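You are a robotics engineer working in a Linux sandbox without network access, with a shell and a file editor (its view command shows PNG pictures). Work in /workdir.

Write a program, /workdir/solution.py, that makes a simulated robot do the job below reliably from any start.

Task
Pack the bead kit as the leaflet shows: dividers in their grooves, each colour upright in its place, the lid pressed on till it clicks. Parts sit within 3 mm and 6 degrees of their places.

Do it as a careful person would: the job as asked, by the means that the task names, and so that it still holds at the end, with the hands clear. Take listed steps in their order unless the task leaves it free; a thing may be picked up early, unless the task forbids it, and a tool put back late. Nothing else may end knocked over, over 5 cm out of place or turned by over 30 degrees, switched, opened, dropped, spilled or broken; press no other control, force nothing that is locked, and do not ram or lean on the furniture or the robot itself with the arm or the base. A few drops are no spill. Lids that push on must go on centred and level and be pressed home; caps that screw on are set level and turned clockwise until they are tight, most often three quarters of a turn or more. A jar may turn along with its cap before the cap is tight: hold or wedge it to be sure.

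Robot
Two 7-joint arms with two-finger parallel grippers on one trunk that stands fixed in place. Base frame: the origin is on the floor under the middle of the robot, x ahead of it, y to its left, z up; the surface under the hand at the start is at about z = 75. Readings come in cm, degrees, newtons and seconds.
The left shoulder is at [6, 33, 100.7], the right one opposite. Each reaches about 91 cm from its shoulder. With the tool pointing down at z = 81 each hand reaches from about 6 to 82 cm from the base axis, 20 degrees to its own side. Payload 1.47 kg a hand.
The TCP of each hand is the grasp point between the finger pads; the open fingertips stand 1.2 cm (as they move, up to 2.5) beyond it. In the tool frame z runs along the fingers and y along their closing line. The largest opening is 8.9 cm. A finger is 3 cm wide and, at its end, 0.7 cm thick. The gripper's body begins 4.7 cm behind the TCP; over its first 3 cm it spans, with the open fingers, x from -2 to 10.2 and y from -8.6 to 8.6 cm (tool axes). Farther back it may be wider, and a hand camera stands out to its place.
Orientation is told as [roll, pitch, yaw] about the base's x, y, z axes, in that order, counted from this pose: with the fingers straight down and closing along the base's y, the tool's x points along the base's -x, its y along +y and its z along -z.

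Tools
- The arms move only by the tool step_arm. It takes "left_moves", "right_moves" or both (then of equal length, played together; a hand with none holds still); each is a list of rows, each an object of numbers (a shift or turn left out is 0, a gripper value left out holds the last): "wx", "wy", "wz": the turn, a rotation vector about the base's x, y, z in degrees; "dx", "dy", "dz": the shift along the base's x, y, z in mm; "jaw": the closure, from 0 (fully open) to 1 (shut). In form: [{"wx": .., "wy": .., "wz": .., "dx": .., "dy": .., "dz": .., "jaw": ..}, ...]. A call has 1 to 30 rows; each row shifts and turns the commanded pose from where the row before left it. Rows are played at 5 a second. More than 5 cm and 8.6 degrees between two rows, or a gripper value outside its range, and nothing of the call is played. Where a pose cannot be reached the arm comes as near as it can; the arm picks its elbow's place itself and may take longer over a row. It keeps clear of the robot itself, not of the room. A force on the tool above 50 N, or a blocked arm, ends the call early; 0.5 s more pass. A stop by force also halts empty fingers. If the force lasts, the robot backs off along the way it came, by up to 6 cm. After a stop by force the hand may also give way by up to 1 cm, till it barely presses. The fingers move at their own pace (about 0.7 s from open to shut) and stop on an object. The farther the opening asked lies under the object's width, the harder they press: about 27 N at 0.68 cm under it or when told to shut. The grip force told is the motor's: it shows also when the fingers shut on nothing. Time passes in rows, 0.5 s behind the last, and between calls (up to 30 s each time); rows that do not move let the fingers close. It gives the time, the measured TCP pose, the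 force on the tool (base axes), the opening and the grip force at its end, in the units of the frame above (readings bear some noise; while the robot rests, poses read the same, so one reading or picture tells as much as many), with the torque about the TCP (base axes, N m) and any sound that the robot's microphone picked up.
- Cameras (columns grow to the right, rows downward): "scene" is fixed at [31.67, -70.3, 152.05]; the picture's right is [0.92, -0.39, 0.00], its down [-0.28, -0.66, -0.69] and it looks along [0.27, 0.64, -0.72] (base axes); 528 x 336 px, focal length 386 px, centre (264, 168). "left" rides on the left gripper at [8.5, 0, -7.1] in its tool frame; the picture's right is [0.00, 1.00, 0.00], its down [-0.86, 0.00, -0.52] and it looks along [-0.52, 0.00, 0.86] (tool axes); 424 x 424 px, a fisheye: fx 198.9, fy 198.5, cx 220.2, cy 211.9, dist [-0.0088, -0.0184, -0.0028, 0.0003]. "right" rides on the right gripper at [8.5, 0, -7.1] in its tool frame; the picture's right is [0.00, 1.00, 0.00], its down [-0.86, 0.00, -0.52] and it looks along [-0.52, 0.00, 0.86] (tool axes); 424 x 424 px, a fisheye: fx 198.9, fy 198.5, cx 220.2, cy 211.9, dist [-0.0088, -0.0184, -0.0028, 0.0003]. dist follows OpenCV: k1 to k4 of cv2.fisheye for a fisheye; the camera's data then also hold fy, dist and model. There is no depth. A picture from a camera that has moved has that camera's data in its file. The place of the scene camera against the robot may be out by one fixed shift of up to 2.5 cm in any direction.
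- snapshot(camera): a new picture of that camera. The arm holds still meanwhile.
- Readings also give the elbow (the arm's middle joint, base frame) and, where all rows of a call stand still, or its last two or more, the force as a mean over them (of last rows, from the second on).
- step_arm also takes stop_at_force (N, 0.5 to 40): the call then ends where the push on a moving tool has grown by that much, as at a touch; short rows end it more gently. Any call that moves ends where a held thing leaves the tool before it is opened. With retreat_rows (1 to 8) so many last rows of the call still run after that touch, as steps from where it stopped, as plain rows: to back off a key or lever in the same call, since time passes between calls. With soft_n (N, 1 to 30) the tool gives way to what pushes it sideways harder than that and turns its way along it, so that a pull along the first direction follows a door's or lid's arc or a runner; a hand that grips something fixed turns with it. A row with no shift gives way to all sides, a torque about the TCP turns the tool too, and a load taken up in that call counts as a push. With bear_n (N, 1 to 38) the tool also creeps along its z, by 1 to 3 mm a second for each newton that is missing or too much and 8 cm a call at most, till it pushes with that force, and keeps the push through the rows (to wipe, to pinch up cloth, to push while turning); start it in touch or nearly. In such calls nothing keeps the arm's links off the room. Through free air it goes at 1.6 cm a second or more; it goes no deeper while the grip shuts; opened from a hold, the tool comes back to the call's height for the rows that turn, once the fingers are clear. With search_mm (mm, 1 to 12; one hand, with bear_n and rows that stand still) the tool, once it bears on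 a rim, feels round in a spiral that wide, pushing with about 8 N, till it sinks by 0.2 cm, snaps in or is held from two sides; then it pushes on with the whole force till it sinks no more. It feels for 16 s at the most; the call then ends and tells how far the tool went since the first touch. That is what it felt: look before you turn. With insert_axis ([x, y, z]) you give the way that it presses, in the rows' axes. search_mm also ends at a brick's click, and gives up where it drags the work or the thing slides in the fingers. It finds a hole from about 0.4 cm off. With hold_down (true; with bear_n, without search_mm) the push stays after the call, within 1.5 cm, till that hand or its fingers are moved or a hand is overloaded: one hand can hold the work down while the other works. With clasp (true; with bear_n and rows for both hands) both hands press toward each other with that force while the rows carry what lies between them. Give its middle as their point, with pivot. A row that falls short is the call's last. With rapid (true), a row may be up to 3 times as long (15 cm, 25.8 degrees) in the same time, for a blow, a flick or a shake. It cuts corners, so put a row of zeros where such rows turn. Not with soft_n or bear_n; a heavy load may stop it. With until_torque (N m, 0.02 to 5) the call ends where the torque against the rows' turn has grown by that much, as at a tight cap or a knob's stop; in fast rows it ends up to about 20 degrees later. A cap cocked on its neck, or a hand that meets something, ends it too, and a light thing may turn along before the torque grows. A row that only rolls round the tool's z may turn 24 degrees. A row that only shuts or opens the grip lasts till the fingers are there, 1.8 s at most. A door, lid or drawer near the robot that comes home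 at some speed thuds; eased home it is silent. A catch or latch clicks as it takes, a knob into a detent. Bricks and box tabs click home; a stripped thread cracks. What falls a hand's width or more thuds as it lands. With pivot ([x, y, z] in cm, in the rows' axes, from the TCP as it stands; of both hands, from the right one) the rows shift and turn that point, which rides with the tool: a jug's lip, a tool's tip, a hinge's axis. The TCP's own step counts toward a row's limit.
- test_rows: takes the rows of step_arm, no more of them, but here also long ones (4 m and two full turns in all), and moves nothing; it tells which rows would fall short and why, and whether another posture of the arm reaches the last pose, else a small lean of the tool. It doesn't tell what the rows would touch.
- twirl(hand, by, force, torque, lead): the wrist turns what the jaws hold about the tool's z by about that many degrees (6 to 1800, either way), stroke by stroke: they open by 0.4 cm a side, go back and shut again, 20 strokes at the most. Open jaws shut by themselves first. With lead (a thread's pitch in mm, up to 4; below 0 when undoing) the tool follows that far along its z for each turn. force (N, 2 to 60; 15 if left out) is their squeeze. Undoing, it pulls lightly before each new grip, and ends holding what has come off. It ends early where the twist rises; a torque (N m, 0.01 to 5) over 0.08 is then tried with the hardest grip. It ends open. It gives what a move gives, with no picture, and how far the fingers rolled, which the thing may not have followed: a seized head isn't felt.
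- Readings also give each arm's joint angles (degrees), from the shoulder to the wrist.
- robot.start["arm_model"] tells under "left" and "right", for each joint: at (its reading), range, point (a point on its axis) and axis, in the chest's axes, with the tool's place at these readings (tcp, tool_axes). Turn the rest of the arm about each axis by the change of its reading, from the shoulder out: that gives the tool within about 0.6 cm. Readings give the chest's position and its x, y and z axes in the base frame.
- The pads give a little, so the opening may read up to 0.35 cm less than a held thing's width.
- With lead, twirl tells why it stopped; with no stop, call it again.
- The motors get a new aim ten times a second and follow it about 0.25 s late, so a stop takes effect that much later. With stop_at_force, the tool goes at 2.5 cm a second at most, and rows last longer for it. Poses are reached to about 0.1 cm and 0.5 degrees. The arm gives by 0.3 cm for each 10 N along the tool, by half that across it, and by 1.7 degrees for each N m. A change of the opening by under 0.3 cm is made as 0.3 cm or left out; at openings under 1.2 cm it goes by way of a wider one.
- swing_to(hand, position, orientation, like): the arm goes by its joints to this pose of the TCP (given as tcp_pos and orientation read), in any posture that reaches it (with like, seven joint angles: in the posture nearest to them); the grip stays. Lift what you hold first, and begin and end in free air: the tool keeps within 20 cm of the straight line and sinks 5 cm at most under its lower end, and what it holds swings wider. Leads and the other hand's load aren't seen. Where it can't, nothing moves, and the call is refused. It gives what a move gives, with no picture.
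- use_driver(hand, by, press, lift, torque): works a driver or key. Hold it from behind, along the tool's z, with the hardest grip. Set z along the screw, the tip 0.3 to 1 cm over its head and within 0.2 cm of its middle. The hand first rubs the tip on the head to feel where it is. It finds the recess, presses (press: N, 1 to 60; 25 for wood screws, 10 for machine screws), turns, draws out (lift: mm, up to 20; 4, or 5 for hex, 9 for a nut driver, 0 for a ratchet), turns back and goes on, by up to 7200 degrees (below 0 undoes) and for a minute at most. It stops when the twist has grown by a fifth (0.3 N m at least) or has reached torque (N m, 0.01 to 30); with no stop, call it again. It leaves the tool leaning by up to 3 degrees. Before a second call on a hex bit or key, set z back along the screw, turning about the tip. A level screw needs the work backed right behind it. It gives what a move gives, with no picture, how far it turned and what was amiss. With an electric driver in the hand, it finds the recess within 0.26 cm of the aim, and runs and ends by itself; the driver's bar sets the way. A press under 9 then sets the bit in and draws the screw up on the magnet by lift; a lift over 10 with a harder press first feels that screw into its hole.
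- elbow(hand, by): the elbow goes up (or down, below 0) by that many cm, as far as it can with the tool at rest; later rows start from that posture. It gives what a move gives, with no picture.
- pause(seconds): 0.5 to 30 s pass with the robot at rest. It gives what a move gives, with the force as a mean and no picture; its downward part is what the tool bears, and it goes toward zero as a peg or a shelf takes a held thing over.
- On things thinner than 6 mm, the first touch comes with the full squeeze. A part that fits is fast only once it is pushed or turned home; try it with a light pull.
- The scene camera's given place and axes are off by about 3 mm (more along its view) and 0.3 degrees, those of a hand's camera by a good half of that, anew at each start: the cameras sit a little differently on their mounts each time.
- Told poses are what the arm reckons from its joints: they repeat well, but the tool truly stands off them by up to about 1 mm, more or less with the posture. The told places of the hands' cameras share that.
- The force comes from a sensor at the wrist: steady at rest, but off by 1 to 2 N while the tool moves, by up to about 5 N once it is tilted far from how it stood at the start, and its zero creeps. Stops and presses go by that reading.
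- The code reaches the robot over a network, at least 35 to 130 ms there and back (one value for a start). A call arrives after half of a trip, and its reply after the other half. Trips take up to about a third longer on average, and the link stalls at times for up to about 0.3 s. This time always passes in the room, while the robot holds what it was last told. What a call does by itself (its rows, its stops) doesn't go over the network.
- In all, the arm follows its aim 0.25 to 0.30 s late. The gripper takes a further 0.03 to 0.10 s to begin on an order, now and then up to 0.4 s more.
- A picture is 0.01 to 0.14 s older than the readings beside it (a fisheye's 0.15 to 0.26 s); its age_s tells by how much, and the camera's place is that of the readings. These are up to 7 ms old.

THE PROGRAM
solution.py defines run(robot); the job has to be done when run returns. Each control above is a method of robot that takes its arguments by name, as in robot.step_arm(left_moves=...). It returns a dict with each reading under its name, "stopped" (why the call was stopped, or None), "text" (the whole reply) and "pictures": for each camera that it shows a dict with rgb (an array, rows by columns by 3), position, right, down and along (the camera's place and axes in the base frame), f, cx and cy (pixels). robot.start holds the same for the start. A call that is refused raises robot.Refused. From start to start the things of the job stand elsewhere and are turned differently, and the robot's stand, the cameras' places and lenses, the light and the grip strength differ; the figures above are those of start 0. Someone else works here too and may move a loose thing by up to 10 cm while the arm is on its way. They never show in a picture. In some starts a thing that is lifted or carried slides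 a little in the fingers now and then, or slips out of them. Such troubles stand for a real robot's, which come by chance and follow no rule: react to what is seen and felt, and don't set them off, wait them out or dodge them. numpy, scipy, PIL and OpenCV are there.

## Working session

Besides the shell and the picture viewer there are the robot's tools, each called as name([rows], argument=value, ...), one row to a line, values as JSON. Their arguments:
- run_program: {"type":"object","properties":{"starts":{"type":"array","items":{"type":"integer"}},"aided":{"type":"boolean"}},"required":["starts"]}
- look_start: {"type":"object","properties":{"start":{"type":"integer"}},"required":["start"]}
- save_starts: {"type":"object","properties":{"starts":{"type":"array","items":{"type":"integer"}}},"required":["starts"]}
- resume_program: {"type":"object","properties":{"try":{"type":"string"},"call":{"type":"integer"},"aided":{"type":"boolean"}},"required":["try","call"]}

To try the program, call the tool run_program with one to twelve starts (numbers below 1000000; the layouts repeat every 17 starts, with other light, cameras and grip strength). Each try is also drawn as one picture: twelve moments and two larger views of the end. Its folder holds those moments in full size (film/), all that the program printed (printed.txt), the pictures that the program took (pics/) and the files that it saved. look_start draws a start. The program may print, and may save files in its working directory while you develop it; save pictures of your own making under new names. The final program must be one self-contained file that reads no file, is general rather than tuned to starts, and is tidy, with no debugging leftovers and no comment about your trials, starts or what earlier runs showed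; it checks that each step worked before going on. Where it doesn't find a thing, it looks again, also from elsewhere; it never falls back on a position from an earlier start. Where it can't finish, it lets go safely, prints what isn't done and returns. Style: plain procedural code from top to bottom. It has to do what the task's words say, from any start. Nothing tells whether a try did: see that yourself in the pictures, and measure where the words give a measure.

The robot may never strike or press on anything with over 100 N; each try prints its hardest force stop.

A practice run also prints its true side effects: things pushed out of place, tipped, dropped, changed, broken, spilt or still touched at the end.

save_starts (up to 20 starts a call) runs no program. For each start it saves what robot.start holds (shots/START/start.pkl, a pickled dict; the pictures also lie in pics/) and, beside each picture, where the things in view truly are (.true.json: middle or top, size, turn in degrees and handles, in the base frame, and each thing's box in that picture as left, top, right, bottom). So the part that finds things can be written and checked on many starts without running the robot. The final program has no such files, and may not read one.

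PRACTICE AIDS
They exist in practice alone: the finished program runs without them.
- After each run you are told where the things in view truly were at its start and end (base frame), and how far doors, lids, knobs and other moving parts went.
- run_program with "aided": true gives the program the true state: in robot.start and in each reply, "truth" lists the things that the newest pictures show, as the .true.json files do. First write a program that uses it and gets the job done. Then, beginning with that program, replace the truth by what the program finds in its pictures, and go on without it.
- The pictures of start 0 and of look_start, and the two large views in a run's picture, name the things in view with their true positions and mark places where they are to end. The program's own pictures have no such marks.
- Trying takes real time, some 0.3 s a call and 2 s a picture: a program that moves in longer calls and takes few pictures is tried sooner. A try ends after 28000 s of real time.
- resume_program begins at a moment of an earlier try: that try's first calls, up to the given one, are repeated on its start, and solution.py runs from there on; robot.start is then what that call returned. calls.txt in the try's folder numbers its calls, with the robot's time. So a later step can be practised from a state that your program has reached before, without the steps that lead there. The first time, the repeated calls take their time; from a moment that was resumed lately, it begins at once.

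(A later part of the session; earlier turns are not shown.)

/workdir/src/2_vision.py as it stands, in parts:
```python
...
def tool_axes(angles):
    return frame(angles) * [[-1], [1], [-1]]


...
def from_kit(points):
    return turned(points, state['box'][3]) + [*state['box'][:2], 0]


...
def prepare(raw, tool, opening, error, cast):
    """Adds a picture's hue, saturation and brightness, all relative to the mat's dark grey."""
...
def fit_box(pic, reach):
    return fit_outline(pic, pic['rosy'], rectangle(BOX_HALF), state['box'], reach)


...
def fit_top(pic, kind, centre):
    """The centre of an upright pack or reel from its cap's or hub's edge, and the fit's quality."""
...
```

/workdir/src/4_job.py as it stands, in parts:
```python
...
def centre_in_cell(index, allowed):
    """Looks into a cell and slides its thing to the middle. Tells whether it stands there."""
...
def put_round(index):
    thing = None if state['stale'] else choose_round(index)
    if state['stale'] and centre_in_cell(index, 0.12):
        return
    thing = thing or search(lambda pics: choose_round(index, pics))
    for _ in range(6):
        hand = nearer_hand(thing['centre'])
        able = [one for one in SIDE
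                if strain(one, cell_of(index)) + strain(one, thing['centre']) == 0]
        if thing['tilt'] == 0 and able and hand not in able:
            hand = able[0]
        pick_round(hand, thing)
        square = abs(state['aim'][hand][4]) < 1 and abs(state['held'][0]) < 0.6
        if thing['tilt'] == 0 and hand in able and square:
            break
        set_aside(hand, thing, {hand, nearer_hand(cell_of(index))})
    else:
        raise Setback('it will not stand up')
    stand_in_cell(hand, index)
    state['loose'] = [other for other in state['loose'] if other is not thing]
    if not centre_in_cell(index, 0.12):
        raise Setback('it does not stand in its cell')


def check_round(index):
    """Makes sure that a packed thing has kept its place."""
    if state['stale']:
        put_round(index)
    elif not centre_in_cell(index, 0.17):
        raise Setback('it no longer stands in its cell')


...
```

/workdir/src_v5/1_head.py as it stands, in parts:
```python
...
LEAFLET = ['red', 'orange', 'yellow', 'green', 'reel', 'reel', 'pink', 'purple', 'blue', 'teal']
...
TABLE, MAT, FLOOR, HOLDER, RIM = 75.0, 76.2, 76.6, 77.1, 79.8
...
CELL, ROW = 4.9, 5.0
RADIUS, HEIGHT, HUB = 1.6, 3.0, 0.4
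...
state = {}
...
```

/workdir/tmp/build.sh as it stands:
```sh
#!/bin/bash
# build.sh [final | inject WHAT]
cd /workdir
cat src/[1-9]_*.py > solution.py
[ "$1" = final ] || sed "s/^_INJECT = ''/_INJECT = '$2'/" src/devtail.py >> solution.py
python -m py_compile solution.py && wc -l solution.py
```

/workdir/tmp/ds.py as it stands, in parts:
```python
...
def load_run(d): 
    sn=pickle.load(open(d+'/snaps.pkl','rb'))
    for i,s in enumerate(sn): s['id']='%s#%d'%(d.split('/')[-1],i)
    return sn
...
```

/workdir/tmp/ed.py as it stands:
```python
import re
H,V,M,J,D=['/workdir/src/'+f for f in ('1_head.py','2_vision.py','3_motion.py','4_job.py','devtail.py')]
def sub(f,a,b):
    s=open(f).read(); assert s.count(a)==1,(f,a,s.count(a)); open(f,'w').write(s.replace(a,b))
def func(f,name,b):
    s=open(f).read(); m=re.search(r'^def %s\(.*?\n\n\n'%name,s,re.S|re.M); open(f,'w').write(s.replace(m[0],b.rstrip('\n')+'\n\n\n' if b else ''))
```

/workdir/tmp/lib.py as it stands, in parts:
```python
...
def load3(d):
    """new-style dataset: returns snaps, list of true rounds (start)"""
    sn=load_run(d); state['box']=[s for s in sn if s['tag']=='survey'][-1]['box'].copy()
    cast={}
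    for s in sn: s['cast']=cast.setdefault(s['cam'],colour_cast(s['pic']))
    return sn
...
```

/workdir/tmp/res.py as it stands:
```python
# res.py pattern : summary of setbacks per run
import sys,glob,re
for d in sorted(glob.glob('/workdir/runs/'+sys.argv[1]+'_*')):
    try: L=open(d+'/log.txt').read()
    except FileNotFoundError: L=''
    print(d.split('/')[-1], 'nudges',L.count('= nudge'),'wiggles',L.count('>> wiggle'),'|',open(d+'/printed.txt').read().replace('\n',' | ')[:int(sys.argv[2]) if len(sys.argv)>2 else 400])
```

```bash
cd /workdir/tmp; cat > t75.py <<'X'
from lib import *
np.set_printoptions(suppress=True, linewidth=200, precision=2)
E=[]
for d in sorted(glob.glob('/workdir/runs/04[46]_*')):
    sn=load_run(d); X0=None; tr=[]
    for i,s in enumerate(sn):
        for t in s['truth']:
            if 'long' in t['name']:
                if X0 is None: X0=np.array(t['centre'][:2])-[9.5,0]
                o=np.round(np.array(t['centre'][:2])-X0,1)
                if abs(o).max()<1 and t['centre'][2]<77.7 and (not tr or (tr[-1][2]!=o).any()): tr.append((i,s['tag'],o))
    last={}
    for s in sn[-14:]:
        for t in s['truth']:
            if ('pack' in t['name'] or 'reel' in t['name']) and abs(t['centre'][2]-78.1)<0.05:
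                p=np.array(t['centre'][:2])-X0; last[(p[0]>0,round(p[1]/4.9))]=p
    e=np.array([p-[2.45 if k[0] else -2.45,4.9*k[1]] for k,p in last.items()]); E+=list(np.c_[e,[k[0] for k in last],[k[1] for k in last]])
    print(d[-2:],len(e),'abs max %.2f'%np.linalg.norm(e,axis=1).max(),'rel max %.2f'%np.linalg.norm(e-tr[-1][2],axis=1).max(),' '.join('%d%s(%.1f,%.1f)'%(i,t[:4],*o) for i,t,o in tr)[:150])
E=np.array(E); print(E[E[:,2]==1].mean(0),E[E[:,2]==0].mean(0),E.std(0)); print([E[E[:,3]==k][:,1].mean().round(2) for k in range(-2,3)])
X
python t75.py
```

```text
74 10 abs max 0.18 rel max 0.21 23divi(0.1,0.0) 26divi(0.1,0.1) 29divi(0.0,0.1) 30pick(0.1,0.1) 35divi(0.0,0.0) 41cent(0.1,0.1) 55cent(0.1,0.0) 59cent(0.1,-0.1) 63cent(0.1,0.1) 94cen
75 10 abs max 0.11 rel max 0.21 23divi(0.0,0.0) 38divi(0.0,0.1) 39pick(0.0,0.0) 41divi(-0.1,0.0) 42pick(0.0,0.0) 47divi(-0.1,0.1) 48pick(-0.1,0.0) 51cent(-0.1,0.1) 68cent(-0.1,0.0) 7
76 10 abs max 0.25 rel max 0.15 23divi(0.1,0.0) 25pick(0.1,-0.1) 26divi(0.1,0.0) 29divi(0.1,-0.1) 35divi(0.1,0.0) 36pick(0.1,-0.1) 41cent(0.1,0.1) 67cent(0.1,0.0) 71cent(0.1,0.1) 92c
77 10 abs max 0.25 rel max 0.25 23divi(0.1,0.0) 26divi(0.1,0.1) 32divi(0.1,0.0) 35divi(0.0,0.1) 36pick(0.0,0.0) 39cent(0.1,0.1) 59cent(0.1,0.0) 64cent(0.1,0.1) 83cent(0.0,0.0)
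78 10 abs max 0.18 rel max 0.11 23divi(0.1,0.1) 26divi(0.1,0.2) 27pick(0.1,0.1) 32divi(0.1,0.0) 36pick(0.1,0.1) 55cent(0.1,0.0) 59cent(0.1,0.1) 76cent(0.1,-0.1)
79 10 abs max 0.18 rel max 0.21 23divi(0.0,0.0) 24pick(0.1,0.0) 26divi(0.1,0.1) 41divi(0.1,0.0) 44divi(0.0,-0.1) 65cent(0.0,0.1) 82cent(0.0,-0.1) 86cent(0.0,0.1) 120cent(0.0,-0.1)
80 10 abs max 0.18 rel max 0.18 23divi(0.1,0.1) 38divi(0.0,0.0) 39pick(0.1,0.1) 41divi(0.0,0.0) 51cent(0.0,0.1) 70cent(0.0,-0.1) 74cent(0.0,0.1) 93cent(0.0,0.0)
81 10 abs max 0.18 rel max 0.11 36divi(0.1,-0.1) 45divi(0.0,0.0) 48divi(0.1,-0.1) 52cent(0.1,0.1) 69cent(0.1,-0.1) 77cent(0.1,0.1) 98cent(0.1,0.0)
85 10 abs max 0.18 rel max 0.18 23divi(0.1,0.2) 26divi(0.1,0.1) 29divi(0.0,0.1) 57cent(0.0,0.0) 71cent(0.0,-0.1) 75cent(0.0,0.0) 93cent(0.0,-0.1)
86 10 abs max 0.18 rel max 0.18 23divi(0.0,0.0) 26divi(0.0,0.1) 27pick(0.0,0.0) 29divi(-0.1,0.0) 35divi(0.0,0.1) 60cent(0.0,-0.1) 64cent(0.0,0.1) 83cent(0.0,0.0)
87 10 abs max 0.18 rel max 0.25 23divi(0.0,0.0) 26divi(0.0,0.1) 27pick(0.0,0.0) 29divi(0.0,0.1) 32divi(-0.1,0.1) 33pick(0.0,0.0) 35divi(0.0,-0.1) 39cent(0.0,0.0) 56cent(0.0,-0.1) 60c
88 10 abs max 0.18 rel max 0.15 23divi(0.0,0.0) 26divi(0.1,0.0) 29divi(0.0,0.0) 32divi(0.0,-0.1) 35divi(0.0,0.0) 39cent(0.1,0.1) 53cent(0.1,0.0) 57cent(0.1,-0.1) 62cent(0.1,0.1)
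89 10 abs max 0.18 rel max 0.18 23divi(0.0,0.0) 26divi(0.0,0.1) 29divi(0.0,-0.1) 35divi(0.0,0.1) 36pick(0.0,0.0) 39cent(0.0,0.1) 56cent(0.0,0.0) 64cent(0.0,0.1) 85cent(0.0,0.0)
90 10 abs max 0.35 rel max 0.27 23divi(0.0,0.0) 29divi(-0.1,0.0) 32divi(-0.1,0.1) 33pick(-0.1,0.0) 35divi(0.0,0.1) 58cent(0.0,0.0) 62cent(0.0,0.1) 80cent(-0.1,-0.1)
91 10 abs max 0.18 rel max 0.18 23divi(0.0,-0.1) 26divi(0.0,0.0) 29divi(0.0,0.1) 41cent(0.1,0.1) 82cent(0.1,0.0)
92 10 abs max 0.25 rel max 0.25 23divi(-0.1,0.1) 24pick(-0.1,0.0) 26divi(-0.1,-0.1) 47divi(-0.1,0.0) 51cent(-0.1,0.1) 64cent(-0.1,0.0) 68cent(-0.1,-0.1) 72cent(-0.1,0.0) 82cent(-0.1,
93 10 abs max 0.15 rel max 0.25 23divi(0.0,0.0) 24pick(-0.1,0.0) 26divi(-0.1,0.1) 32divi(-0.1,0.0) 35divi(-0.1,0.1) 36pick(-0.1,0.0) 41cent(-0.1,0.1) 66cent(-0.1,0.0) 70cent(-0.1,0.1
94 10 abs max 0.27 rel max 0.18 23divi(0.0,0.1) 26divi(0.0,-0.1) 29divi(0.0,0.0) 32divi(-0.1,-0.1) 35divi(-0.1,0.0) 36pick(-0.1,-0.1) 39cent(-0.1,0.1) 55cent(-0.1,-0.1) 59cent(-0.1,0
95 10 abs max 0.25 rel max 0.18 23divi(0.1,0.0) 26divi(0.1,-0.1) 29divi(0.1,0.1) 30pick(0.1,0.0) 32divi(0.1,0.1) 33pick(0.1,0.0) 35divi(0.0,0.1) 39cent(0.1,0.1) 56cent(0.1,0.0) 64cen
96 10 abs max 0.18 rel max 0.15 23divi(-0.1,0.0) 24pick(0.0,0.0) 26divi(-0.1,0.1) 29divi(-0.1,-0.1) 32divi(-0.1,0.1) 36pick(-0.1,0.0) 41cent(-0.1,0.1) 58cent(-0.1,-0.1) 62cent(-0.1,0
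[ 0.04 -0.01  1.    0.  ] [-0.01 -0.01  0.    0.  ] [0.1  0.07 0.5  1.41]
[np.float64(-0.03), np.float64(-0.03), np.float64(0.0), np.float64(0.0), np.float64(-0.0)]
```

```bash
cd /workdir/tmp; cat > t76.py <<'X'
from lib import *
from multiprocessing import Pool
np.set_printoptions(suppress=True, linewidth=200, precision=2)
def cell_of(index): return from_kit([ROW * (0.5 - index // 5), CELL * (2 - index % 5), FLOOR + HEIGHT / 2])
def one(d):
    sn=load3(d); out=[]
    for s in sn:
        if s['tag']!='centre_in_cell' or s['op']<5: continue
        state['box']=s['box'].copy()
        tool=np.r_[s['pos']+s['lift'],s['ori']]; tool[:3]=s['pic']['position']+s['lift']-s['mount']@tool_axes(tool[3:])
        pic=prepare(dict(s['pic'],position=s['pic']['position']+s['lift']),tool,s['op'],s['off'],s['cast'])
        state['box']=fit_box(pic,8)[0]
        i=min(range(10),key=lambda i:np.linalg.norm(cell_of(i)[:2]-tool[:2]))
        T=[t for t in s['truth'] if ('pack' in t['name'] or 'reel' in t['name']) and np.linalg.norm(t['centre']-cell_of(i))<0.8]
        Dv=[t['centre'][:2] for t in s['truth'] if 'divider' in t['name'] and abs(t['centre'][2]-77.6)<0.1]
        if not T or len(Dv)!=5: continue
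        c,q=fit_top(pic,LEAFLET[i],cell_of(i)); b=np.mean(Dv,0)
        out.append(np.r_[i,s['cam']=='left',(c-state['box'][:3])[:2]-(T[0]['centre'][:2]-b),state['box'][:2]-b,c[:2]-T[0]['centre'][:2],q])
    return out
if __name__=='__main__':
    R=np.array(sum(Pool(6).map(one,sorted(glob.glob('/workdir/runs/04[46]_*'))),[]))
    print('rel err | box err | top err')
    for i in range(10): r=R[R[:,0]==i]; print(i,LEAFLET[i],len(r),r[:,2:].mean(0),r[:,2:8].std(0))
X
python t76.py
```

```text
rel err | box err | top err
0 red 46 [ 0.05  0.   -0.07 -0.01 -0.02 -0.    1.  ] [0.05 0.04 0.06 0.07 0.05 0.07]
1 orange 52 [ 0.03 -0.   -0.05  0.   -0.02  0.    1.  ] [0.04 0.04 0.06 0.06 0.06 0.06]
2 yellow 49 [ 0.04  0.   -0.07  0.01 -0.03  0.02  1.  ] [0.04 0.04 0.06 0.07 0.07 0.06]
3 green 42 [-0.04  0.   -0.04  0.   -0.08  0.    1.  ] [0.05 0.04 0.05 0.05 0.06 0.05]
4 reel 43 [ 0.04  0.01 -0.04 -0.   -0.    0.01  1.  ] [0.05 0.03 0.07 0.06 0.06 0.05]
5 reel 52 [ 0.04  0.02 -0.04 -0.01 -0.    0.01  1.  ] [0.04 0.04 0.06 0.05 0.05 0.05]
6 pink 57 [ 0.01  0.01 -0.03 -0.01 -0.02  0.    1.  ] [0.05 0.04 0.06 0.05 0.06 0.05]
7 purple 53 [-0.03  0.   -0.03 -0.01 -0.06 -0.    1.  ] [0.06 0.04 0.08 0.07 0.06 0.06]
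8 blue 50 [-0.01 -0.01 -0.03  0.02 -0.03  0.01  1.  ] [0.06 0.04 0.07 0.06 0.06 0.06]
9 teal 50 [-0.    0.01 -0.04 -0.   -0.04  0.01  1.  ] [0.05 0.03 0.08 0.06 0.06 0.06]
```

```bash
cd /workdir; cat > tmp/p1.py <<'X'
import sys; sys.path.insert(0,'tmp')
from ed import *
s=open(J).read()
assert s.count('centre_in_cell(index, 0.12)')==2
s=s.replace('centre_in_cell(index, 0.12)','centre_in_cell(index, 0.1)').replace('centre_in_cell(index, 0.17)','centre_in_cell(index, 0.13)')
open(J,'w').write(s)
X
python tmp/p1.py; tmp/build.sh; python tmp/res.py 046 10 | awk '{n+=$3} END{print n/NR}'
```

```text
1702 solution.py
5
```

run_program(starts=[97,98,99,100,101,102,103,104,105,113], aided=true)

```text
start 97: the program ran to its end; ended at 817 s after 564 calls; force stops 0; side effects: none; picture: runs/047_start97/film.png
truly, at the start (base frame, cm): long divider middle [73.5, -10.0, 77.2], turned -90.0 degrees; short divider middle [67.0, 8.5, 77.2], turned 0.0 degrees; short divider middle [67.0, 12.5, 77.2], turned 0.0 degrees; short divider middle [67.0, 16.5, 77.2], turned 0.0 degrees; short divider middle [67.0, 20.5, 77.2], turned 0.0 degrees; pony bead pack middle [72.2, -44.0, 77.7], turned 55.0 degrees; pony bead pack middle [55.0, 10.8, 77.7], turned -100.0 degrees; pony bead pack middle [70.5, -28.5, 77.7], turned -90.0 degrees; pony bead pack middle [47.1, 18.8, 77.7], turned -84.0 degrees; elastic cord reel middle [53.6, -42.7, 77.7], turned -77.0 degrees; elastic cord reel middle [61.9, 25.6, 77.7], turned 124.0 degrees; pony bead pack middle [54.7, 25.1, 77.7], turned -98.0 degrees; pony bead pack middle [59.1, -26.7, 77.7], turned 162.0 degrees; pony bead pack middle [50.3, -32.6, 77.7], turned 39.0 degrees; pony bead pack middle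 [71.0, -37.2, 77.7], turned 101.0 degrees; bead kit lid middle [50.8, -10.0, 78.0], turned -90.0 degrees
truly, at the end (base frame, cm): long divider middle [64.1, -10.0, 77.6], turned -90.0 degrees; short divider middle [64.1, -2.6, 77.6], turned 0.0 degrees; short divider middle [64.1, -7.5, 77.6], turned 0.0 degrees; short divider middle [64.1, -12.4, 77.6], turned 0.0 degrees; short divider middle [64.1, -17.3, 77.6], turned 0.0 degrees; pony bead pack middle [66.6, -0.2, 78.1], turned 97.0 degrees; pony bead pack middle [66.7, -5.1, 78.1], turned -110.0 degrees; pony bead pack middle [66.5, -9.8, 78.1], turned -59.0 degrees; pony bead pack middle [66.6, -14.8, 78.1], turned -107.0 degrees; elastic cord reel middle [66.5, -19.7, 78.1], turned -27.0 degrees; elastic cord reel middle [61.5, -0.2, 78.1], turned 95.0 degrees; pony bead pack middle [61.5, -4.9, 78.1], turned -128.0 degrees; pony bead pack middle [61.6, -10.0, 78.1], turned 172.0 degrees; pony bead pack middle [61.6, -14.9, 78.1], turned 69.0 degrees; pony bead pack middle [61.7, -19.8, 78.1], turned 143.0 degrees; bead kit lid middle [64.1, -9.9, 80.4], turned -90.0 degrees
The kit is packed and its lid has clicked.
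elbow 43.1 time 816 pics 95 lift -0.00 0.03

start 98: the program ran to its end; ended at 789 s after 554 calls; force stops 0; side effects: none; picture: runs/047_start98/film.png
truly, at the start (base frame, cm): long divider middle [63.5, 0.0, 77.2], turned -90.0 degrees; short divider middle [57.0, 18.5, 77.2], turned 0.0 degrees; short divider middle [57.0, 22.5, 77.2], turned 0.0 degrees; short divider middle [57.0, 26.5, 77.2], turned 0.0 degrees; short divider middle [57.0, 30.5, 77.2], turned 0.0 degrees; pony bead pack middle [61.2, -34.6, 77.7], turned -8.0 degrees; pony bead pack middle [41.0, 30.9, 77.7], turned -107.0 degrees; pony bead pack middle [62.5, -18.8, 77.7], turned 13.0 degrees; pony bead pack middle [39.3, 18.9, 77.7], turned 75.0 degrees; elastic cord reel middle [46.0, -35.5, 77.7], turned -33.0 degrees; elastic cord reel middle [49.3, 34.5, 77.7], turned 162.0 degrees; pony bead pack middle [64.0, 34.4, 77.7], turned 152.0 degrees; pony bead pack middle [51.0, -17.2, 77.7], turned 51.0 degrees; pony bead pack middle [70.0, -29.8, 76.6], turned 92.0 degrees; pony bead pack middle [59.7, -28.7, 77.7], turned -75.0 degrees; bead kit lid middle [40.8, 0.0, 78.0], turned -90.0 degrees
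truly, at the end (base frame, cm): long divider middle [54.1, 0.1, 77.6], turned -90.0 degrees; short divider middle [54.1, 7.5, 77.6], turned 0.0 degrees; short divider middle [54.1, 2.6, 77.6], turned 0.0 degrees; short divider middle [54.1, -2.3, 77.6], turned 0.0 degrees; short divider middle [54.1, -7.2, 77.6], turned 0.0 degrees; pony bead pack middle [56.5, 9.9, 78.1], turned 34.0 degrees; pony bead pack middle [56.6, 5.1, 78.1], turned -136.0 degrees; pony bead pack middle [56.6, 0.1, 78.1], turned 33.0 degrees; pony bead pack middle [56.7, -4.8, 78.1], turned 64.0 degrees; elastic cord reel middle [56.5, -9.7, 78.1], turned 9.0 degrees; elastic cord reel middle [51.6, 9.9, 78.1], turned 124.0 degrees; pony bead pack middle [51.6, 5.0, 78.1], turned 112.0 degrees; pony bead pack middle [51.6, 0.2, 78.1], turned 71.0 degrees; pony bead pack middle [51.7, -4.8, 78.1], turned 175.0 degrees; pony bead pack middle [51.7, -9.6, 78.1], turned -45.0 degrees; bead kit lid middle [54.1, 0.1, 80.4], turned -90.0 degrees
The kit is packed and its lid has clicked.
elbow 34.5 time 789 pics 93 lift 0.06 0.04

start 99: the program ran to its end; ended at 887 s after 614 calls; force stops 0; side effects: none; picture: runs/047_start99/film.png
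truly, at the start (base frame, cm): long divider middle [63.5, -5.0, 77.2], turned -90.0 degrees; short divider middle [57.0, 13.5, 77.2], turned 0.0 degrees; short divider middle [57.0, 17.5, 77.2], turned 0.0 degrees; short divider middle [57.0, 21.5, 77.2], turned 0.0 degrees; short divider middle [57.0, 25.5, 77.2], turned 0.0 degrees; pony bead pack middle [49.6, -36.3, 77.7], turned 159.0 degrees; pony bead pack middle [31.2, 26.1, 76.6], turned 92.0 degrees; pony bead pack middle [54.3, -21.8, 77.7], turned -164.0 degrees; pony bead pack middle [40.2, 14.3, 77.7], turned 18.0 degrees; elastic cord reel middle [59.5, -38.0, 77.7], turned -87.0 degrees; elastic cord reel middle [48.2, 32.7, 77.0], turned -58.0 degrees; pony bead pack middle [42.4, 23.4, 77.7], turned 173.0 degrees; pony bead pack middle [43.8, -21.4, 77.7], turned -146.0 degrees; pony bead pack middle [42.0, -31.6, 77.7], turned -127.0 degrees; pony bead pack middle [62.5, -32.5, 77.7], turned 88.0 degrees; bead kit lid middle [40.8, -5.0, 78.0], turned -90.0 degrees
truly, at the end (base frame, cm): long divider middle [54.1, -5.0, 77.6], turned -90.0 degrees; short divider middle [54.1, 2.4, 77.6], turned 0.0 degrees; short divider middle [54.1, -2.5, 77.6], turned 0.0 degrees; short divider middle [54.1, -7.4, 77.6], turned 0.0 degrees; short divider middle [54.1, -12.3, 77.6], turned 0.0 degrees; pony bead pack middle [56.6, 4.8, 78.1], turned -162.0 degrees; pony bead pack middle [56.5, -0.1, 78.1], turned -130.0 degrees; pony bead pack middle [56.7, -4.9, 78.1], turned -144.0 degrees; pony bead pack middle [56.7, -9.9, 78.1], turned 8.0 degrees; elastic cord reel middle [56.5, -14.8, 78.1], turned -48.0 degrees; elastic cord reel middle [51.6, 4.9, 78.1], turned -56.0 degrees; pony bead pack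 middle [51.6, -0.1, 78.1], turned 154.0 degrees; pony bead pack middle [51.6, -4.9, 78.1], turned -126.0 degrees; pony bead pack middle [51.6, -9.8, 78.1], turned -97.0 degrees; pony bead pack middle [51.6, -14.8, 78.1], turned 120.0 degrees; bead kit lid middle [54.1, -5.0, 80.4], turned -90.0 degrees
The kit is packed and its lid has clicked.
elbow 42.0 time 887 pics 100 lift 0.05 0.03

start 100: the program ran to its end; ended at 1525 s after 925 calls; force stops 0; side effects: none; picture: runs/047_start100/film.png
truly, at the start (base frame, cm): long divider middle [68.5, 0.0, 77.2], turned -90.0 degrees; short divider middle [62.0, 18.5, 77.2], turned 0.0 degrees; short divider middle [62.0, 22.5, 77.2], turned 0.0 degrees; short divider middle [62.0, 26.5, 77.2], turned 0.0 degrees; short divider middle [62.0, 30.5, 77.2], turned 0.0 degrees; pony bead pack middle [43.5, -24.7, 77.7], turned 130.0 degrees; pony bead pack middle [37.8, 26.3, 77.0], turned 66.0 degrees; pony bead pack middle [62.7, -15.9, 77.7], turned -172.0 degrees; pony bead pack middle [58.6, 37.7, 76.5], turned 79.0 degrees; elastic cord reel middle [59.9, -23.5, 77.7], turned -72.0 degrees; elastic cord reel middle [37.8, 17.3, 77.0], turned -140.0 degrees; pony bead pack middle [48.8, 19.5, 77.7], turned 38.0 degrees; pony bead pack middle [42.8, -19.0, 77.7], turned 17.0 degrees; pony bead pack middle [54.6, -34.3, 77.7], turned 45.0 degrees; pony bead pack middle [74.0, -26.2, 76.5], turned 106.0 degrees; bead kit lid middle [45.8, 0.0, 78.0], turned -90.0 degrees
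truly, at the end (base frame, cm): long divider middle [59.1, 0.0, 77.6], turned -90.0 degrees; short divider middle [59.1, 7.4, 77.6], turned 0.0 degrees; short divider middle [59.1, 2.4, 77.6], turned 0.0 degrees; short divider middle [59.1, -2.4, 77.6], turned 0.0 degrees; short divider middle [59.1, -7.3, 77.6], turned 0.0 degrees; pony bead pack middle [61.6, 9.8, 78.1], turned 168.0 degrees; pony bead pack middle [61.6, 5.0, 78.1], turned 39.0 degrees; pony bead pack middle [61.5, 0.0, 78.1], turned 31.0 degrees; pony bead pack middle [61.7, -4.9, 78.1], turned 38.0 degrees; elastic cord reel middle [61.6, -9.8, 78.1], turned -42.0 degrees; elastic cord reel middle [56.6, 9.9, 78.1], turned -99.0 degrees; pony bead pack middle [56.5, 4.8, 78.1], turned 18.0 degrees; pony bead pack middle [56.6, 0.1, 78.1], turned 27.0 degrees; pony bead pack middle [56.7, -4.9, 78.1], turned 85.0 degrees; pony bead pack middle [56.6, -9.8, 78.1], turned 136.0 degrees; bead kit lid middle [59.1, 0.0, 80.4], turned -90.0 degrees
cell 6 (reel): it does not stand in its cell.
cell 6 (reel): it is not where it was.
The kit is packed and its lid has clicked.
elbow 36.3 time 1525 pics 198 lift 0.03 0.05

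start 101: the program ran to its end; ended at 884 s after 609 calls; force stops 0; side effects: none; picture: runs/047_start101/film.png
truly, at the start (base frame, cm): long divider middle [63.5, 0.0, 77.2], turned -90.0 degrees; short divider middle [57.0, 18.5, 77.2], turned 0.0 degrees; short divider middle [57.0, 22.5, 77.2], turned 0.0 degrees; short divider middle [57.0, 26.5, 77.2], turned 0.0 degrees; short divider middle [57.0, 30.5, 77.2], turned 0.0 degrees; pony bead pack middle [60.5, -35.5, 77.7], turned 127.0 degrees; pony bead pack middle [42.1, 34.7, 77.7], turned 60.0 degrees; pony bead pack middle [46.4, -19.3, 77.7], turned -177.0 degrees; pony bead pack middle [38.8, 23.7, 77.7], turned -68.0 degrees; elastic cord reel middle [44.5, -35.6, 77.7], turned 79.0 degrees; elastic cord reel middle [35.9, 18.1, 77.7], turned 93.0 degrees; pony bead pack middle [36.5, 29.8, 77.7], turned 81.0 degrees; pony bead pack middle [37.2, -19.8, 77.7], turned -51.0 degrees; pony bead pack middle [45.4, -28.8, 77.7], turned -137.0 degrees; pony bead pack middle [70.2, -24.7, 76.6], turned 83.0 degrees; bead kit lid middle [40.8, 0.0, 78.0], turned -90.0 degrees
truly, at the end (base frame, cm): long divider middle [54.1, 0.0, 77.6], turned -90.0 degrees; short divider middle [54.1, 7.4, 77.6], turned 0.0 degrees; short divider middle [54.1, 2.5, 77.6], turned 0.0 degrees; short divider middle [54.1, -2.4, 77.6], turned 0.0 degrees; short divider middle [54.1, -7.3, 77.6], turned 0.0 degrees; pony bead pack middle [56.5, 9.8, 78.1], turned 170.0 degrees; pony bead pack middle [56.6, 4.9, 78.1], turned 19.0 degrees; pony bead pack middle [56.6, 0.2, 78.1], turned -157.0 degrees; pony bead pack middle [56.6, -4.8, 78.1], turned -88.0 degrees; elastic cord reel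 middle [56.6, -9.7, 78.1], turned 122.0 degrees; elastic cord reel middle [51.6, 9.8, 78.1], turned 80.0 degrees; pony bead pack middle [51.6, 4.9, 78.1], turned 50.0 degrees; pony bead pack middle [51.6, 0.2, 78.1], turned -41.0 degrees; pony bead pack middle [51.7, -4.9, 78.1], turned -106.0 degrees; pony bead pack middle [51.6, -9.8, 78.1], turned -177.0 degrees; bead kit lid middle [54.1, 0.0, 80.4], turned -90.0 degrees
The kit is packed and its lid has clicked.
elbow 34.7 time 884 pics 100 lift 0.05 0.02

start 102: the program ran to its end; ended at 919 s after 619 calls; force stops 0; side effects: none; picture: runs/047_start102/film.png
truly, at the start (base frame, cm): long divider middle [73.5, -10.0, 77.2], turned -90.0 degrees; short divider middle [67.0, 8.5, 77.2], turned 0.0 degrees; short divider middle [67.0, 12.5, 77.2], turned 0.0 degrees; short divider middle [67.0, 16.5, 77.2], turned 0.0 degrees; short divider middle [67.0, 20.5, 77.2], turned 0.0 degrees; pony bead pack middle [50.7, -33.2, 77.7], turned 13.0 degrees; pony bead pack middle [56.4, 25.3, 77.7], turned 141.0 degrees; pony bead pack middle [73.8, -25.7, 77.7], turned 146.0 degrees; pony bead pack middle [64.9, 27.6, 76.5], turned 128.0 degrees; elastic cord reel middle [52.5, -40.6, 77.7], turned 134.0 degrees; elastic cord reel middle [56.1, 13.7, 77.7], turned -167.0 degrees; pony bead pack middle [45.9, 20.1, 77.7], turned -163.0 degrees; pony bead pack middle [48.9, -26.4, 77.7], turned -17.0 degrees; pony bead pack middle [59.4, -32.9, 77.7], turned -128.0 degrees; pony bead pack middle [71.2, -33.1, 77.7], turned -84.0 degrees; bead kit lid middle [50.8, -10.0, 78.0], turned -90.0 degrees
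truly, at the end (base frame, cm): long divider middle [64.1, -10.0, 77.6], turned -90.0 degrees; short divider middle [64.1, -2.6, 77.6], turned 0.0 degrees; short divider middle [64.2, -7.6, 77.6], turned 0.0 degrees; short divider middle [64.2, -12.4, 77.6], turned 0.0 degrees; short divider middle [64.2, -17.4, 77.6], turned 0.0 degrees; pony bead pack middle [66.5, -0.2, 78.1], turned 55.0 degrees; pony bead pack middle [66.6, -5.1, 78.1], turned 106.0 degrees; pony bead pack middle [66.5, -10.0, 78.1], turned 176.0 degrees; pony bead pack middle [66.7, -14.8, 78.1], turned 94.0 degrees; elastic cord reel middle [66.5, -19.8, 78.1], turned 171.0 degrees; elastic cord reel middle [61.6, -0.1, 78.1], turned -176.0 degrees; pony bead pack middle [61.6, -5.0, 78.1], turned 178.0 degrees; pony bead pack middle [61.8, -9.9, 78.1], turned 13.0 degrees; pony bead pack middle [61.7, -14.8, 78.1], turned -98.0 degrees; pony bead pack middle [61.6, -19.8, 78.1], turned -44.0 degrees; bead kit lid middle [64.1, -10.0, 80.4], turned -90.0 degrees
The kit is packed and its lid has clicked.
elbow 44.3 time 919 pics 100 lift 0.12 0.03

start 103: the program ran to its end; ended at 981 s after 698 calls; force stops 0; side effects: none; picture: runs/047_start103/film.png
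truly, at the start (base frame, cm): long divider middle [63.5, -10.0, 77.2], turned -90.0 degrees; short divider middle [57.0, 8.5, 77.2], turned 0.0 degrees; short divider middle [57.0, 12.5, 77.2], turned 0.0 degrees; short divider middle [57.0, 16.5, 77.2], turned 0.0 degrees; short divider middle [57.0, 20.5, 77.2], turned 0.0 degrees; pony bead pack middle [40.1, -35.3, 77.7], turned -19.0 degrees; pony bead pack middle [34.7, 8.1, 77.7], turned -96.0 degrees; pony bead pack middle [48.8, -30.1, 77.7], turned 10.0 degrees; pony bead pack middle [55.1, 29.3, 76.6], turned -179.0 degrees; elastic cord reel middle [45.0, -41.3, 77.7], turned -145.0 degrees; elastic cord reel middle [48.6, 16.4, 77.7], turned -162.0 degrees; pony bead pack middle [42.8, 21.9, 77.7], turned 164.0 degrees; pony bead pack middle [40.2, -28.0, 77.7], turned 63.0 degrees; pony bead pack middle [63.4, -44.4, 77.7], turned 20.0 degrees; pony bead pack middle [66.3, -32.6, 77.7], turned -58.0 degrees; bead kit lid middle [40.8, -10.0, 78.0], turned -90.0 degrees
truly, at the end (base frame, cm): long divider middle [54.1, -10.0, 77.6], turned -90.0 degrees; short divider middle [54.1, -2.7, 77.6], turned 0.0 degrees; short divider middle [54.1, -7.6, 77.6], turned 0.0 degrees; short divider middle [54.1, -12.4, 77.6], turned 0.0 degrees; short divider middle [54.1, -17.3, 77.6], turned 0.0 degrees; pony bead pack middle [56.6, -0.2, 78.1], turned 21.0 degrees; pony bead pack middle [56.6, -5.0, 78.1], turned -86.0 degrees; pony bead pack middle [56.6, -10.1, 78.1], turned 39.0 degrees; pony bead pack middle [56.6, -14.9, 78.1], turned 12.0 degrees; elastic cord reel middle [56.5, -19.8, 78.1], turned -96.0 degrees; elastic cord reel middle [51.7, -0.2, 78.1], turned -170.0 degrees; pony bead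 pack middle [51.5, -5.1, 78.1], turned 144.0 degrees; pony bead pack middle [51.7, -10.0, 78.1], turned 100.0 degrees; pony bead pack middle [51.7, -14.9, 78.1], turned 70.0 degrees; pony bead pack middle [51.6, -19.9, 78.1], turned -29.0 degrees; bead kit lid middle [54.1, -10.0, 80.4], turned -90.0 degrees
long divider: it slipped out of the fingers.
short divider 4: it slipped out of the fingers.
lid: it slipped out of the fingers.
The kit is packed and its lid has clicked.
elbow 47.5 time 981 pics 128 lift -0.00 0.03

start 104: the program ran to its end; ended at 788 s after 560 calls; force stops 0; side effects: none; picture: runs/047_start104/film.png
truly, at the start (base frame, cm): long divider middle [63.5, 5.0, 77.2], turned -90.0 degrees; short divider middle [57.0, 23.5, 77.2], turned 0.0 degrees; short divider middle [57.0, 27.5, 77.2], turned 0.0 degrees; short divider middle [57.0, 31.5, 77.2], turned 0.0 degrees; short divider middle [57.0, 35.5, 77.2], turned 0.0 degrees; pony bead pack middle [60.4, -29.1, 77.7], turned 115.0 degrees; pony bead pack middle [35.8, 32.1, 77.7], turned 103.0 degrees; pony bead pack middle [57.2, -14.2, 77.7], turned 144.0 degrees; pony bead pack middle [36.5, 22.5, 77.7], turned -74.0 degrees; elastic cord reel middle [41.6, -26.8, 77.7], turned -21.0 degrees; elastic cord reel middle [55.8, 40.0, 77.7], turned -115.0 degrees; pony bead pack middle [64.6, 40.8, 77.7], turned 89.0 degrees; pony bead pack middle [40.2, -13.4, 77.7], turned 108.0 degrees; pony bead pack middle [52.1, -24.4, 77.7], turned 10.0 degrees; pony bead pack middle [65.1, -20.2, 77.7], turned -131.0 degrees; bead kit lid middle [40.8, 5.0, 78.0], turned -90.0 degrees
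truly, at the end (base frame, cm): long divider middle [54.1, 4.9, 77.6], turned -90.0 degrees; short divider middle [54.1, 12.3, 77.6], turned 0.0 degrees; short divider middle [54.1, 7.4, 77.6], turned 0.0 degrees; short divider middle [54.1, 2.5, 77.6], turned 0.0 degrees; short divider middle [54.1, -2.4, 77.6], turned 0.0 degrees; pony bead pack middle [56.6, 14.8, 78.1], turned 146.0 degrees; pony bead pack middle [56.6, 9.9, 78.1], turned 74.0 degrees; pony bead pack middle [56.6, 5.0, 78.1], turned 154.0 degrees; pony bead pack middle [56.6, 0.0, 78.1], turned -94.0 degrees; elastic cord reel middle [56.6, -4.9, 78.1], turned 11.0 degrees; elastic cord reel middle [51.6, 14.8, 78.1], turned -155.0 degrees; pony bead pack middle [51.7, 9.8, 78.1], turned 49.0 degrees; pony bead pack middle [51.6, 4.9, 78.1], turned 108.0 degrees; pony bead pack middle [51.6, 0.0, 78.1], turned 30.0 degrees; pony bead pack middle [51.7, -4.8, 78.1], turned -112.0 degrees; bead kit lid middle [54.1, 4.9, 80.4], turned -90.0 degrees
The kit is packed and its lid has clicked.
elbow 33.5 time 788 pics 94 lift 0.03 0.04

start 105: the program ran to its end; ended at 875 s after 583 calls; force stops 0; side effects: none; picture: runs/047_start105/film.png
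truly, at the start (base frame, cm): long divider middle [68.5, -5.0, 77.2], turned -90.0 degrees; short divider middle [62.0, 13.5, 77.2], turned 0.0 degrees; short divider middle [62.0, 17.5, 77.2], turned 0.0 degrees; short divider middle [62.0, 21.5, 77.2], turned 0.0 degrees; short divider middle [62.0, 25.5, 77.2], turned 0.0 degrees; pony bead pack middle [66.8, -36.2, 77.7], turned 179.0 degrees; pony bead pack middle [47.3, 27.0, 77.7], turned 19.0 degrees; pony bead pack middle [68.6, -24.0, 77.7], turned 93.0 degrees; pony bead pack middle [45.2, 14.5, 77.7], turned -58.0 degrees; elastic cord reel middle [50.1, -36.6, 77.7], turned 146.0 degrees; elastic cord reel middle [66.4, 33.4, 76.5], turned -115.0 degrees; pony bead pack middle [54.4, 34.7, 76.6], turned 173.0 degrees; pony bead pack middle [62.5, -24.7, 77.7], turned 97.0 degrees; pony bead pack middle [43.0, -30.6, 77.7], turned 36.0 degrees; pony bead pack middle [75.0, -32.4, 76.5], turned -104.0 degrees; bead kit lid middle [45.8, -5.0, 78.0], turned -90.0 degrees
truly, at the end (base frame, cm): long divider middle [59.1, -4.9, 77.6], turned -90.0 degrees; short divider middle [59.1, 2.5, 77.6], turned 0.0 degrees; short divider middle [59.1, -2.4, 77.6], turned 0.0 degrees; short divider middle [59.1, -7.3, 77.6], turned 0.0 degrees; short divider middle [59.1, -12.2, 77.6], turned 0.0 degrees; pony bead pack middle [61.6, 4.9, 78.1], turned -144.0 degrees; pony bead pack middle [61.7, 0.1, 78.1], turned -11.0 degrees; pony bead pack middle [61.6, -4.8, 78.1], turned 124.0 degrees; pony bead pack middle [61.6, -9.7, 78.1], turned -78.0 degrees; elastic cord reel middle [61.6, -14.7, 78.1], turned -171.0 degrees; elastic cord reel middle [56.5, 4.9, 78.1], turned -153.0 degrees; pony bead pack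 middle [56.6, 0.1, 78.1], turned -20.0 degrees; pony bead pack middle [56.6, -4.8, 78.1], turned 127.0 degrees; pony bead pack middle [56.6, -9.8, 78.1], turned 66.0 degrees; pony bead pack middle [56.6, -14.6, 78.1], turned -76.0 degrees; bead kit lid middle [59.1, -4.9, 80.4], turned -90.0 degrees
The kit is packed and its lid has clicked.
elbow 38.2 time 875 pics 96 lift 0.01 0.06

start 113: the program ran to its end; ended at 947 s after 618 calls; force stops 0; side effects: none; picture: runs/047_start113/film.png
truly, at the start (base frame, cm): long divider middle [73.5, 10.0, 77.2], turned -90.0 degrees; short divider middle [67.0, 28.5, 77.2], turned 0.0 degrees; short divider middle [67.0, 32.5, 77.2], turned 0.0 degrees; short divider middle [67.0, 36.5, 77.2], turned 0.0 degrees; short divider middle [67.0, 40.5, 77.2], turned 0.0 degrees; pony bead pack middle [75.7, -21.5, 77.7], turned 10.0 degrees; pony bead pack middle [62.2, 45.9, 77.7], turned -127.0 degrees; pony bead pack middle [50.3, -8.7, 77.7], turned 17.0 degrees; pony bead pack middle [45.7, 28.2, 77.7], turned -128.0 degrees; elastic cord reel middle [59.1, -23.5, 77.7], turned 123.0 degrees; elastic cord reel middle [57.0, 40.1, 77.7], turned 163.0 degrees; pony bead pack middle [75.8, 43.1, 77.7], turned 68.0 degrees; pony bead pack middle [62.2, -8.4, 77.7], turned 28.0 degrees; pony bead pack middle [48.4, -19.0, 77.7], turned 174.0 degrees; pony bead pack middle [75.2, -11.2, 77.7], turned 90.0 degrees; bead kit lid middle [47.4, 9.9, 78.0], turned -88.0 degrees
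truly, at the end (base frame, cm): long divider middle [64.1, 9.9, 77.6], turned -90.0 degrees; short divider middle [64.1, 17.3, 77.6], turned 0.0 degrees; short divider middle [64.1, 12.4, 77.6], turned 0.0 degrees; short divider middle [64.1, 7.5, 77.6], turned 0.0 degrees; short divider middle [64.1, 2.6, 77.6], turned 0.0 degrees; pony bead pack middle [66.5, 19.8, 78.1], turned 35.0 degrees; pony bead pack middle [66.4, 14.9, 78.1], turned -176.0 degrees; pony bead pack middle [66.6, 9.9, 78.1], turned 27.0 degrees; pony bead pack middle [66.6, 5.0, 78.1], turned -158.0 degrees; elastic cord reel middle [66.6, 0.2, 78.1], turned 151.0 degrees; elastic cord reel middle [61.6, 19.8, 78.1], turned 124.0 degrees; pony bead pack middle [61.7, 14.9, 78.1], turned 28.0 degrees; pony bead pack middle [61.7, 9.9, 78.1], turned 53.0 degrees; pony bead pack middle [61.6, 5.0, 78.1], turned -166.0 degrees; pony bead pack middle [61.7, 0.2, 78.1], turned 114.0 degrees; bead kit lid middle [64.1, 9.9, 80.4], turned -90.0 degrees
The kit is packed and its lid has clicked.
elbow 31.6 time 947 pics 103 lift 0.05 0.03
```

```bash
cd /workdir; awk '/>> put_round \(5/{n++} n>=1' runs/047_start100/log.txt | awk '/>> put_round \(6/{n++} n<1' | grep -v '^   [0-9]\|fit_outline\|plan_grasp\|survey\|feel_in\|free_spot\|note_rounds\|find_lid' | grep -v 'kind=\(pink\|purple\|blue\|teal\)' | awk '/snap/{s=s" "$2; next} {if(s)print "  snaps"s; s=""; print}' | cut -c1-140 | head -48
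```

```text
>> put_round (5)
>> pick_round (left, {kind=reel centre=[37.28 17.05 77.7 ] tilt=0 yaw=9.72 gain=4.00 quality=1.23})
  snaps 88 89
  = fit_round 2 {kind=reel centre=[37.5  17.7  77.01] tilt=28 yaw=221.53 gain=19.11 quality=0.82}
  = fit_round 1 {kind=reel centre=[35.7  16.93 79.12] tilt=0 yaw=-2.02 gain=17.11 quality=1.00}
  snaps 90 91
  = fit_round 2 {kind=reel centre=[37.09 17.45 76.5 ] tilt=0 yaw=21.47 gain=17.46 quality=0.81}
  = fit_round 1 {kind=reel centre=[36.67 16.9  77.7 ] tilt=0 yaw=7.12 gain=17.61 quality=1.00}
>> grasp_round (left, {kind=reel centre=[37.09 17.45 76.5 ] tilt=0 yaw=21.47 gain=17.46 quality=0.81})
>> stand_in_cell (left, 5)
  snaps 92
     TRUTH elastic cord reel [57.2, 9.8, 83.0] -151.0 27
>> centre_in_cell (5, 0.10)
  snaps 93
     TRUTH long divider [59.1, 0.1, 77.6] -90.0 0
     TRUTH short divider [59.1, 7.5, 77.6] 0.0 0
     TRUTH short divider [59.1, 2.6, 77.6] 0.0 0
     TRUTH short divider [59.1, -2.3, 77.6] 0.0 0
     TRUTH short divider [59.1, -7.2, 77.6] 0.0 0
     TRUTH pony bead pack [61.6, 10.0, 78.1] 168.0 0
     TRUTH elastic cord reel [55.7, 9.4, 78.2] -89.0 90
  = fit_top (pic93, reel, [56.51  9.83 78.1 ]) -> ([58.34 10.98 78.1 ], 0.00) 
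!! SETBACK in put_round it does not stand in its cell
>> let_go (left)
>> put_round (5)
>> centre_in_cell (5, 0.10)
  snaps 94
  = fit_top (pic94, reel, [56.5   9.82 78.1 ]) -> ([59.82  6.68 78.1 ], 0.00) 
  snaps 95 96 97 98 99 100 101 102 103 104
      {kind=reel centre=[55.63  8.95 78.2 ] tilt=90 yaw=-2.87 gain=18.88 quality=0.55}
>> pick_round (left, {kind=reel centre=[55.63  8.95 78.2 ] tilt=90 yaw=-2.87 gain=18.88 quality=0.55})
  snaps 105 106
  = fit_round 2 {kind=reel centre=[55.74  9.04 78.2 ] tilt=90 yaw=-0.43 gain=15.04 quality=0.68}
  = fit_round 1 {kind=reel centre=[55.8   9.05 78.2 ] tilt=90 yaw=-2.03 gain=11.61 quality=1.02}
>> grasp_round (left, {kind=reel centre=[55.74  9.04 78.2 ] tilt=90 yaw=-0.43 gain=15.04 quality=0.68})
  = nudge (left, [55.74  9.04 79.7 ], [ 1.16 -0.31  0.  ]) -> 79.72 
  snaps 107
     TRUTH elastic cord reel [56.6, 9.2, 78.2] -90.0 90
  snaps 108
  = fit_round 2 {kind=reel centre=[56.63  8.98 78.2 ] tilt=90 yaw=357.56 gain=16.76 quality=0.95}
  = fit_round 1 {kind=reel centre=[56.59  9.01 78.2 ] tilt=90 yaw=2.50 gain=12.76 quality=1.11}
>> grasp_round (left, {kind=reel centre=[56.63  8.98 78.2 ] tilt=90 yaw=357.56 gain=16.76 quality=0.95})
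>> wiggle (left, [56.81  8.97 81.16  0.    0.   87.56], 0.12)
>> set_aside (left, {kind=reel centre=[56.63  8.98 78.2 ] tilt=90 yaw=357.56 gain=16.76 quality=0.95}, {'left'})
>> pick_round (left, {kind=reel centre=[42.97 15.96 77.8 ] tilt=90 yaw=270.22 gain=16.76 quality=0.95 laid=True})
  snaps 109
     TRUTH elastic cord reel [43.2, 15.9, 77.8] -180.0 90
  snaps 110
```

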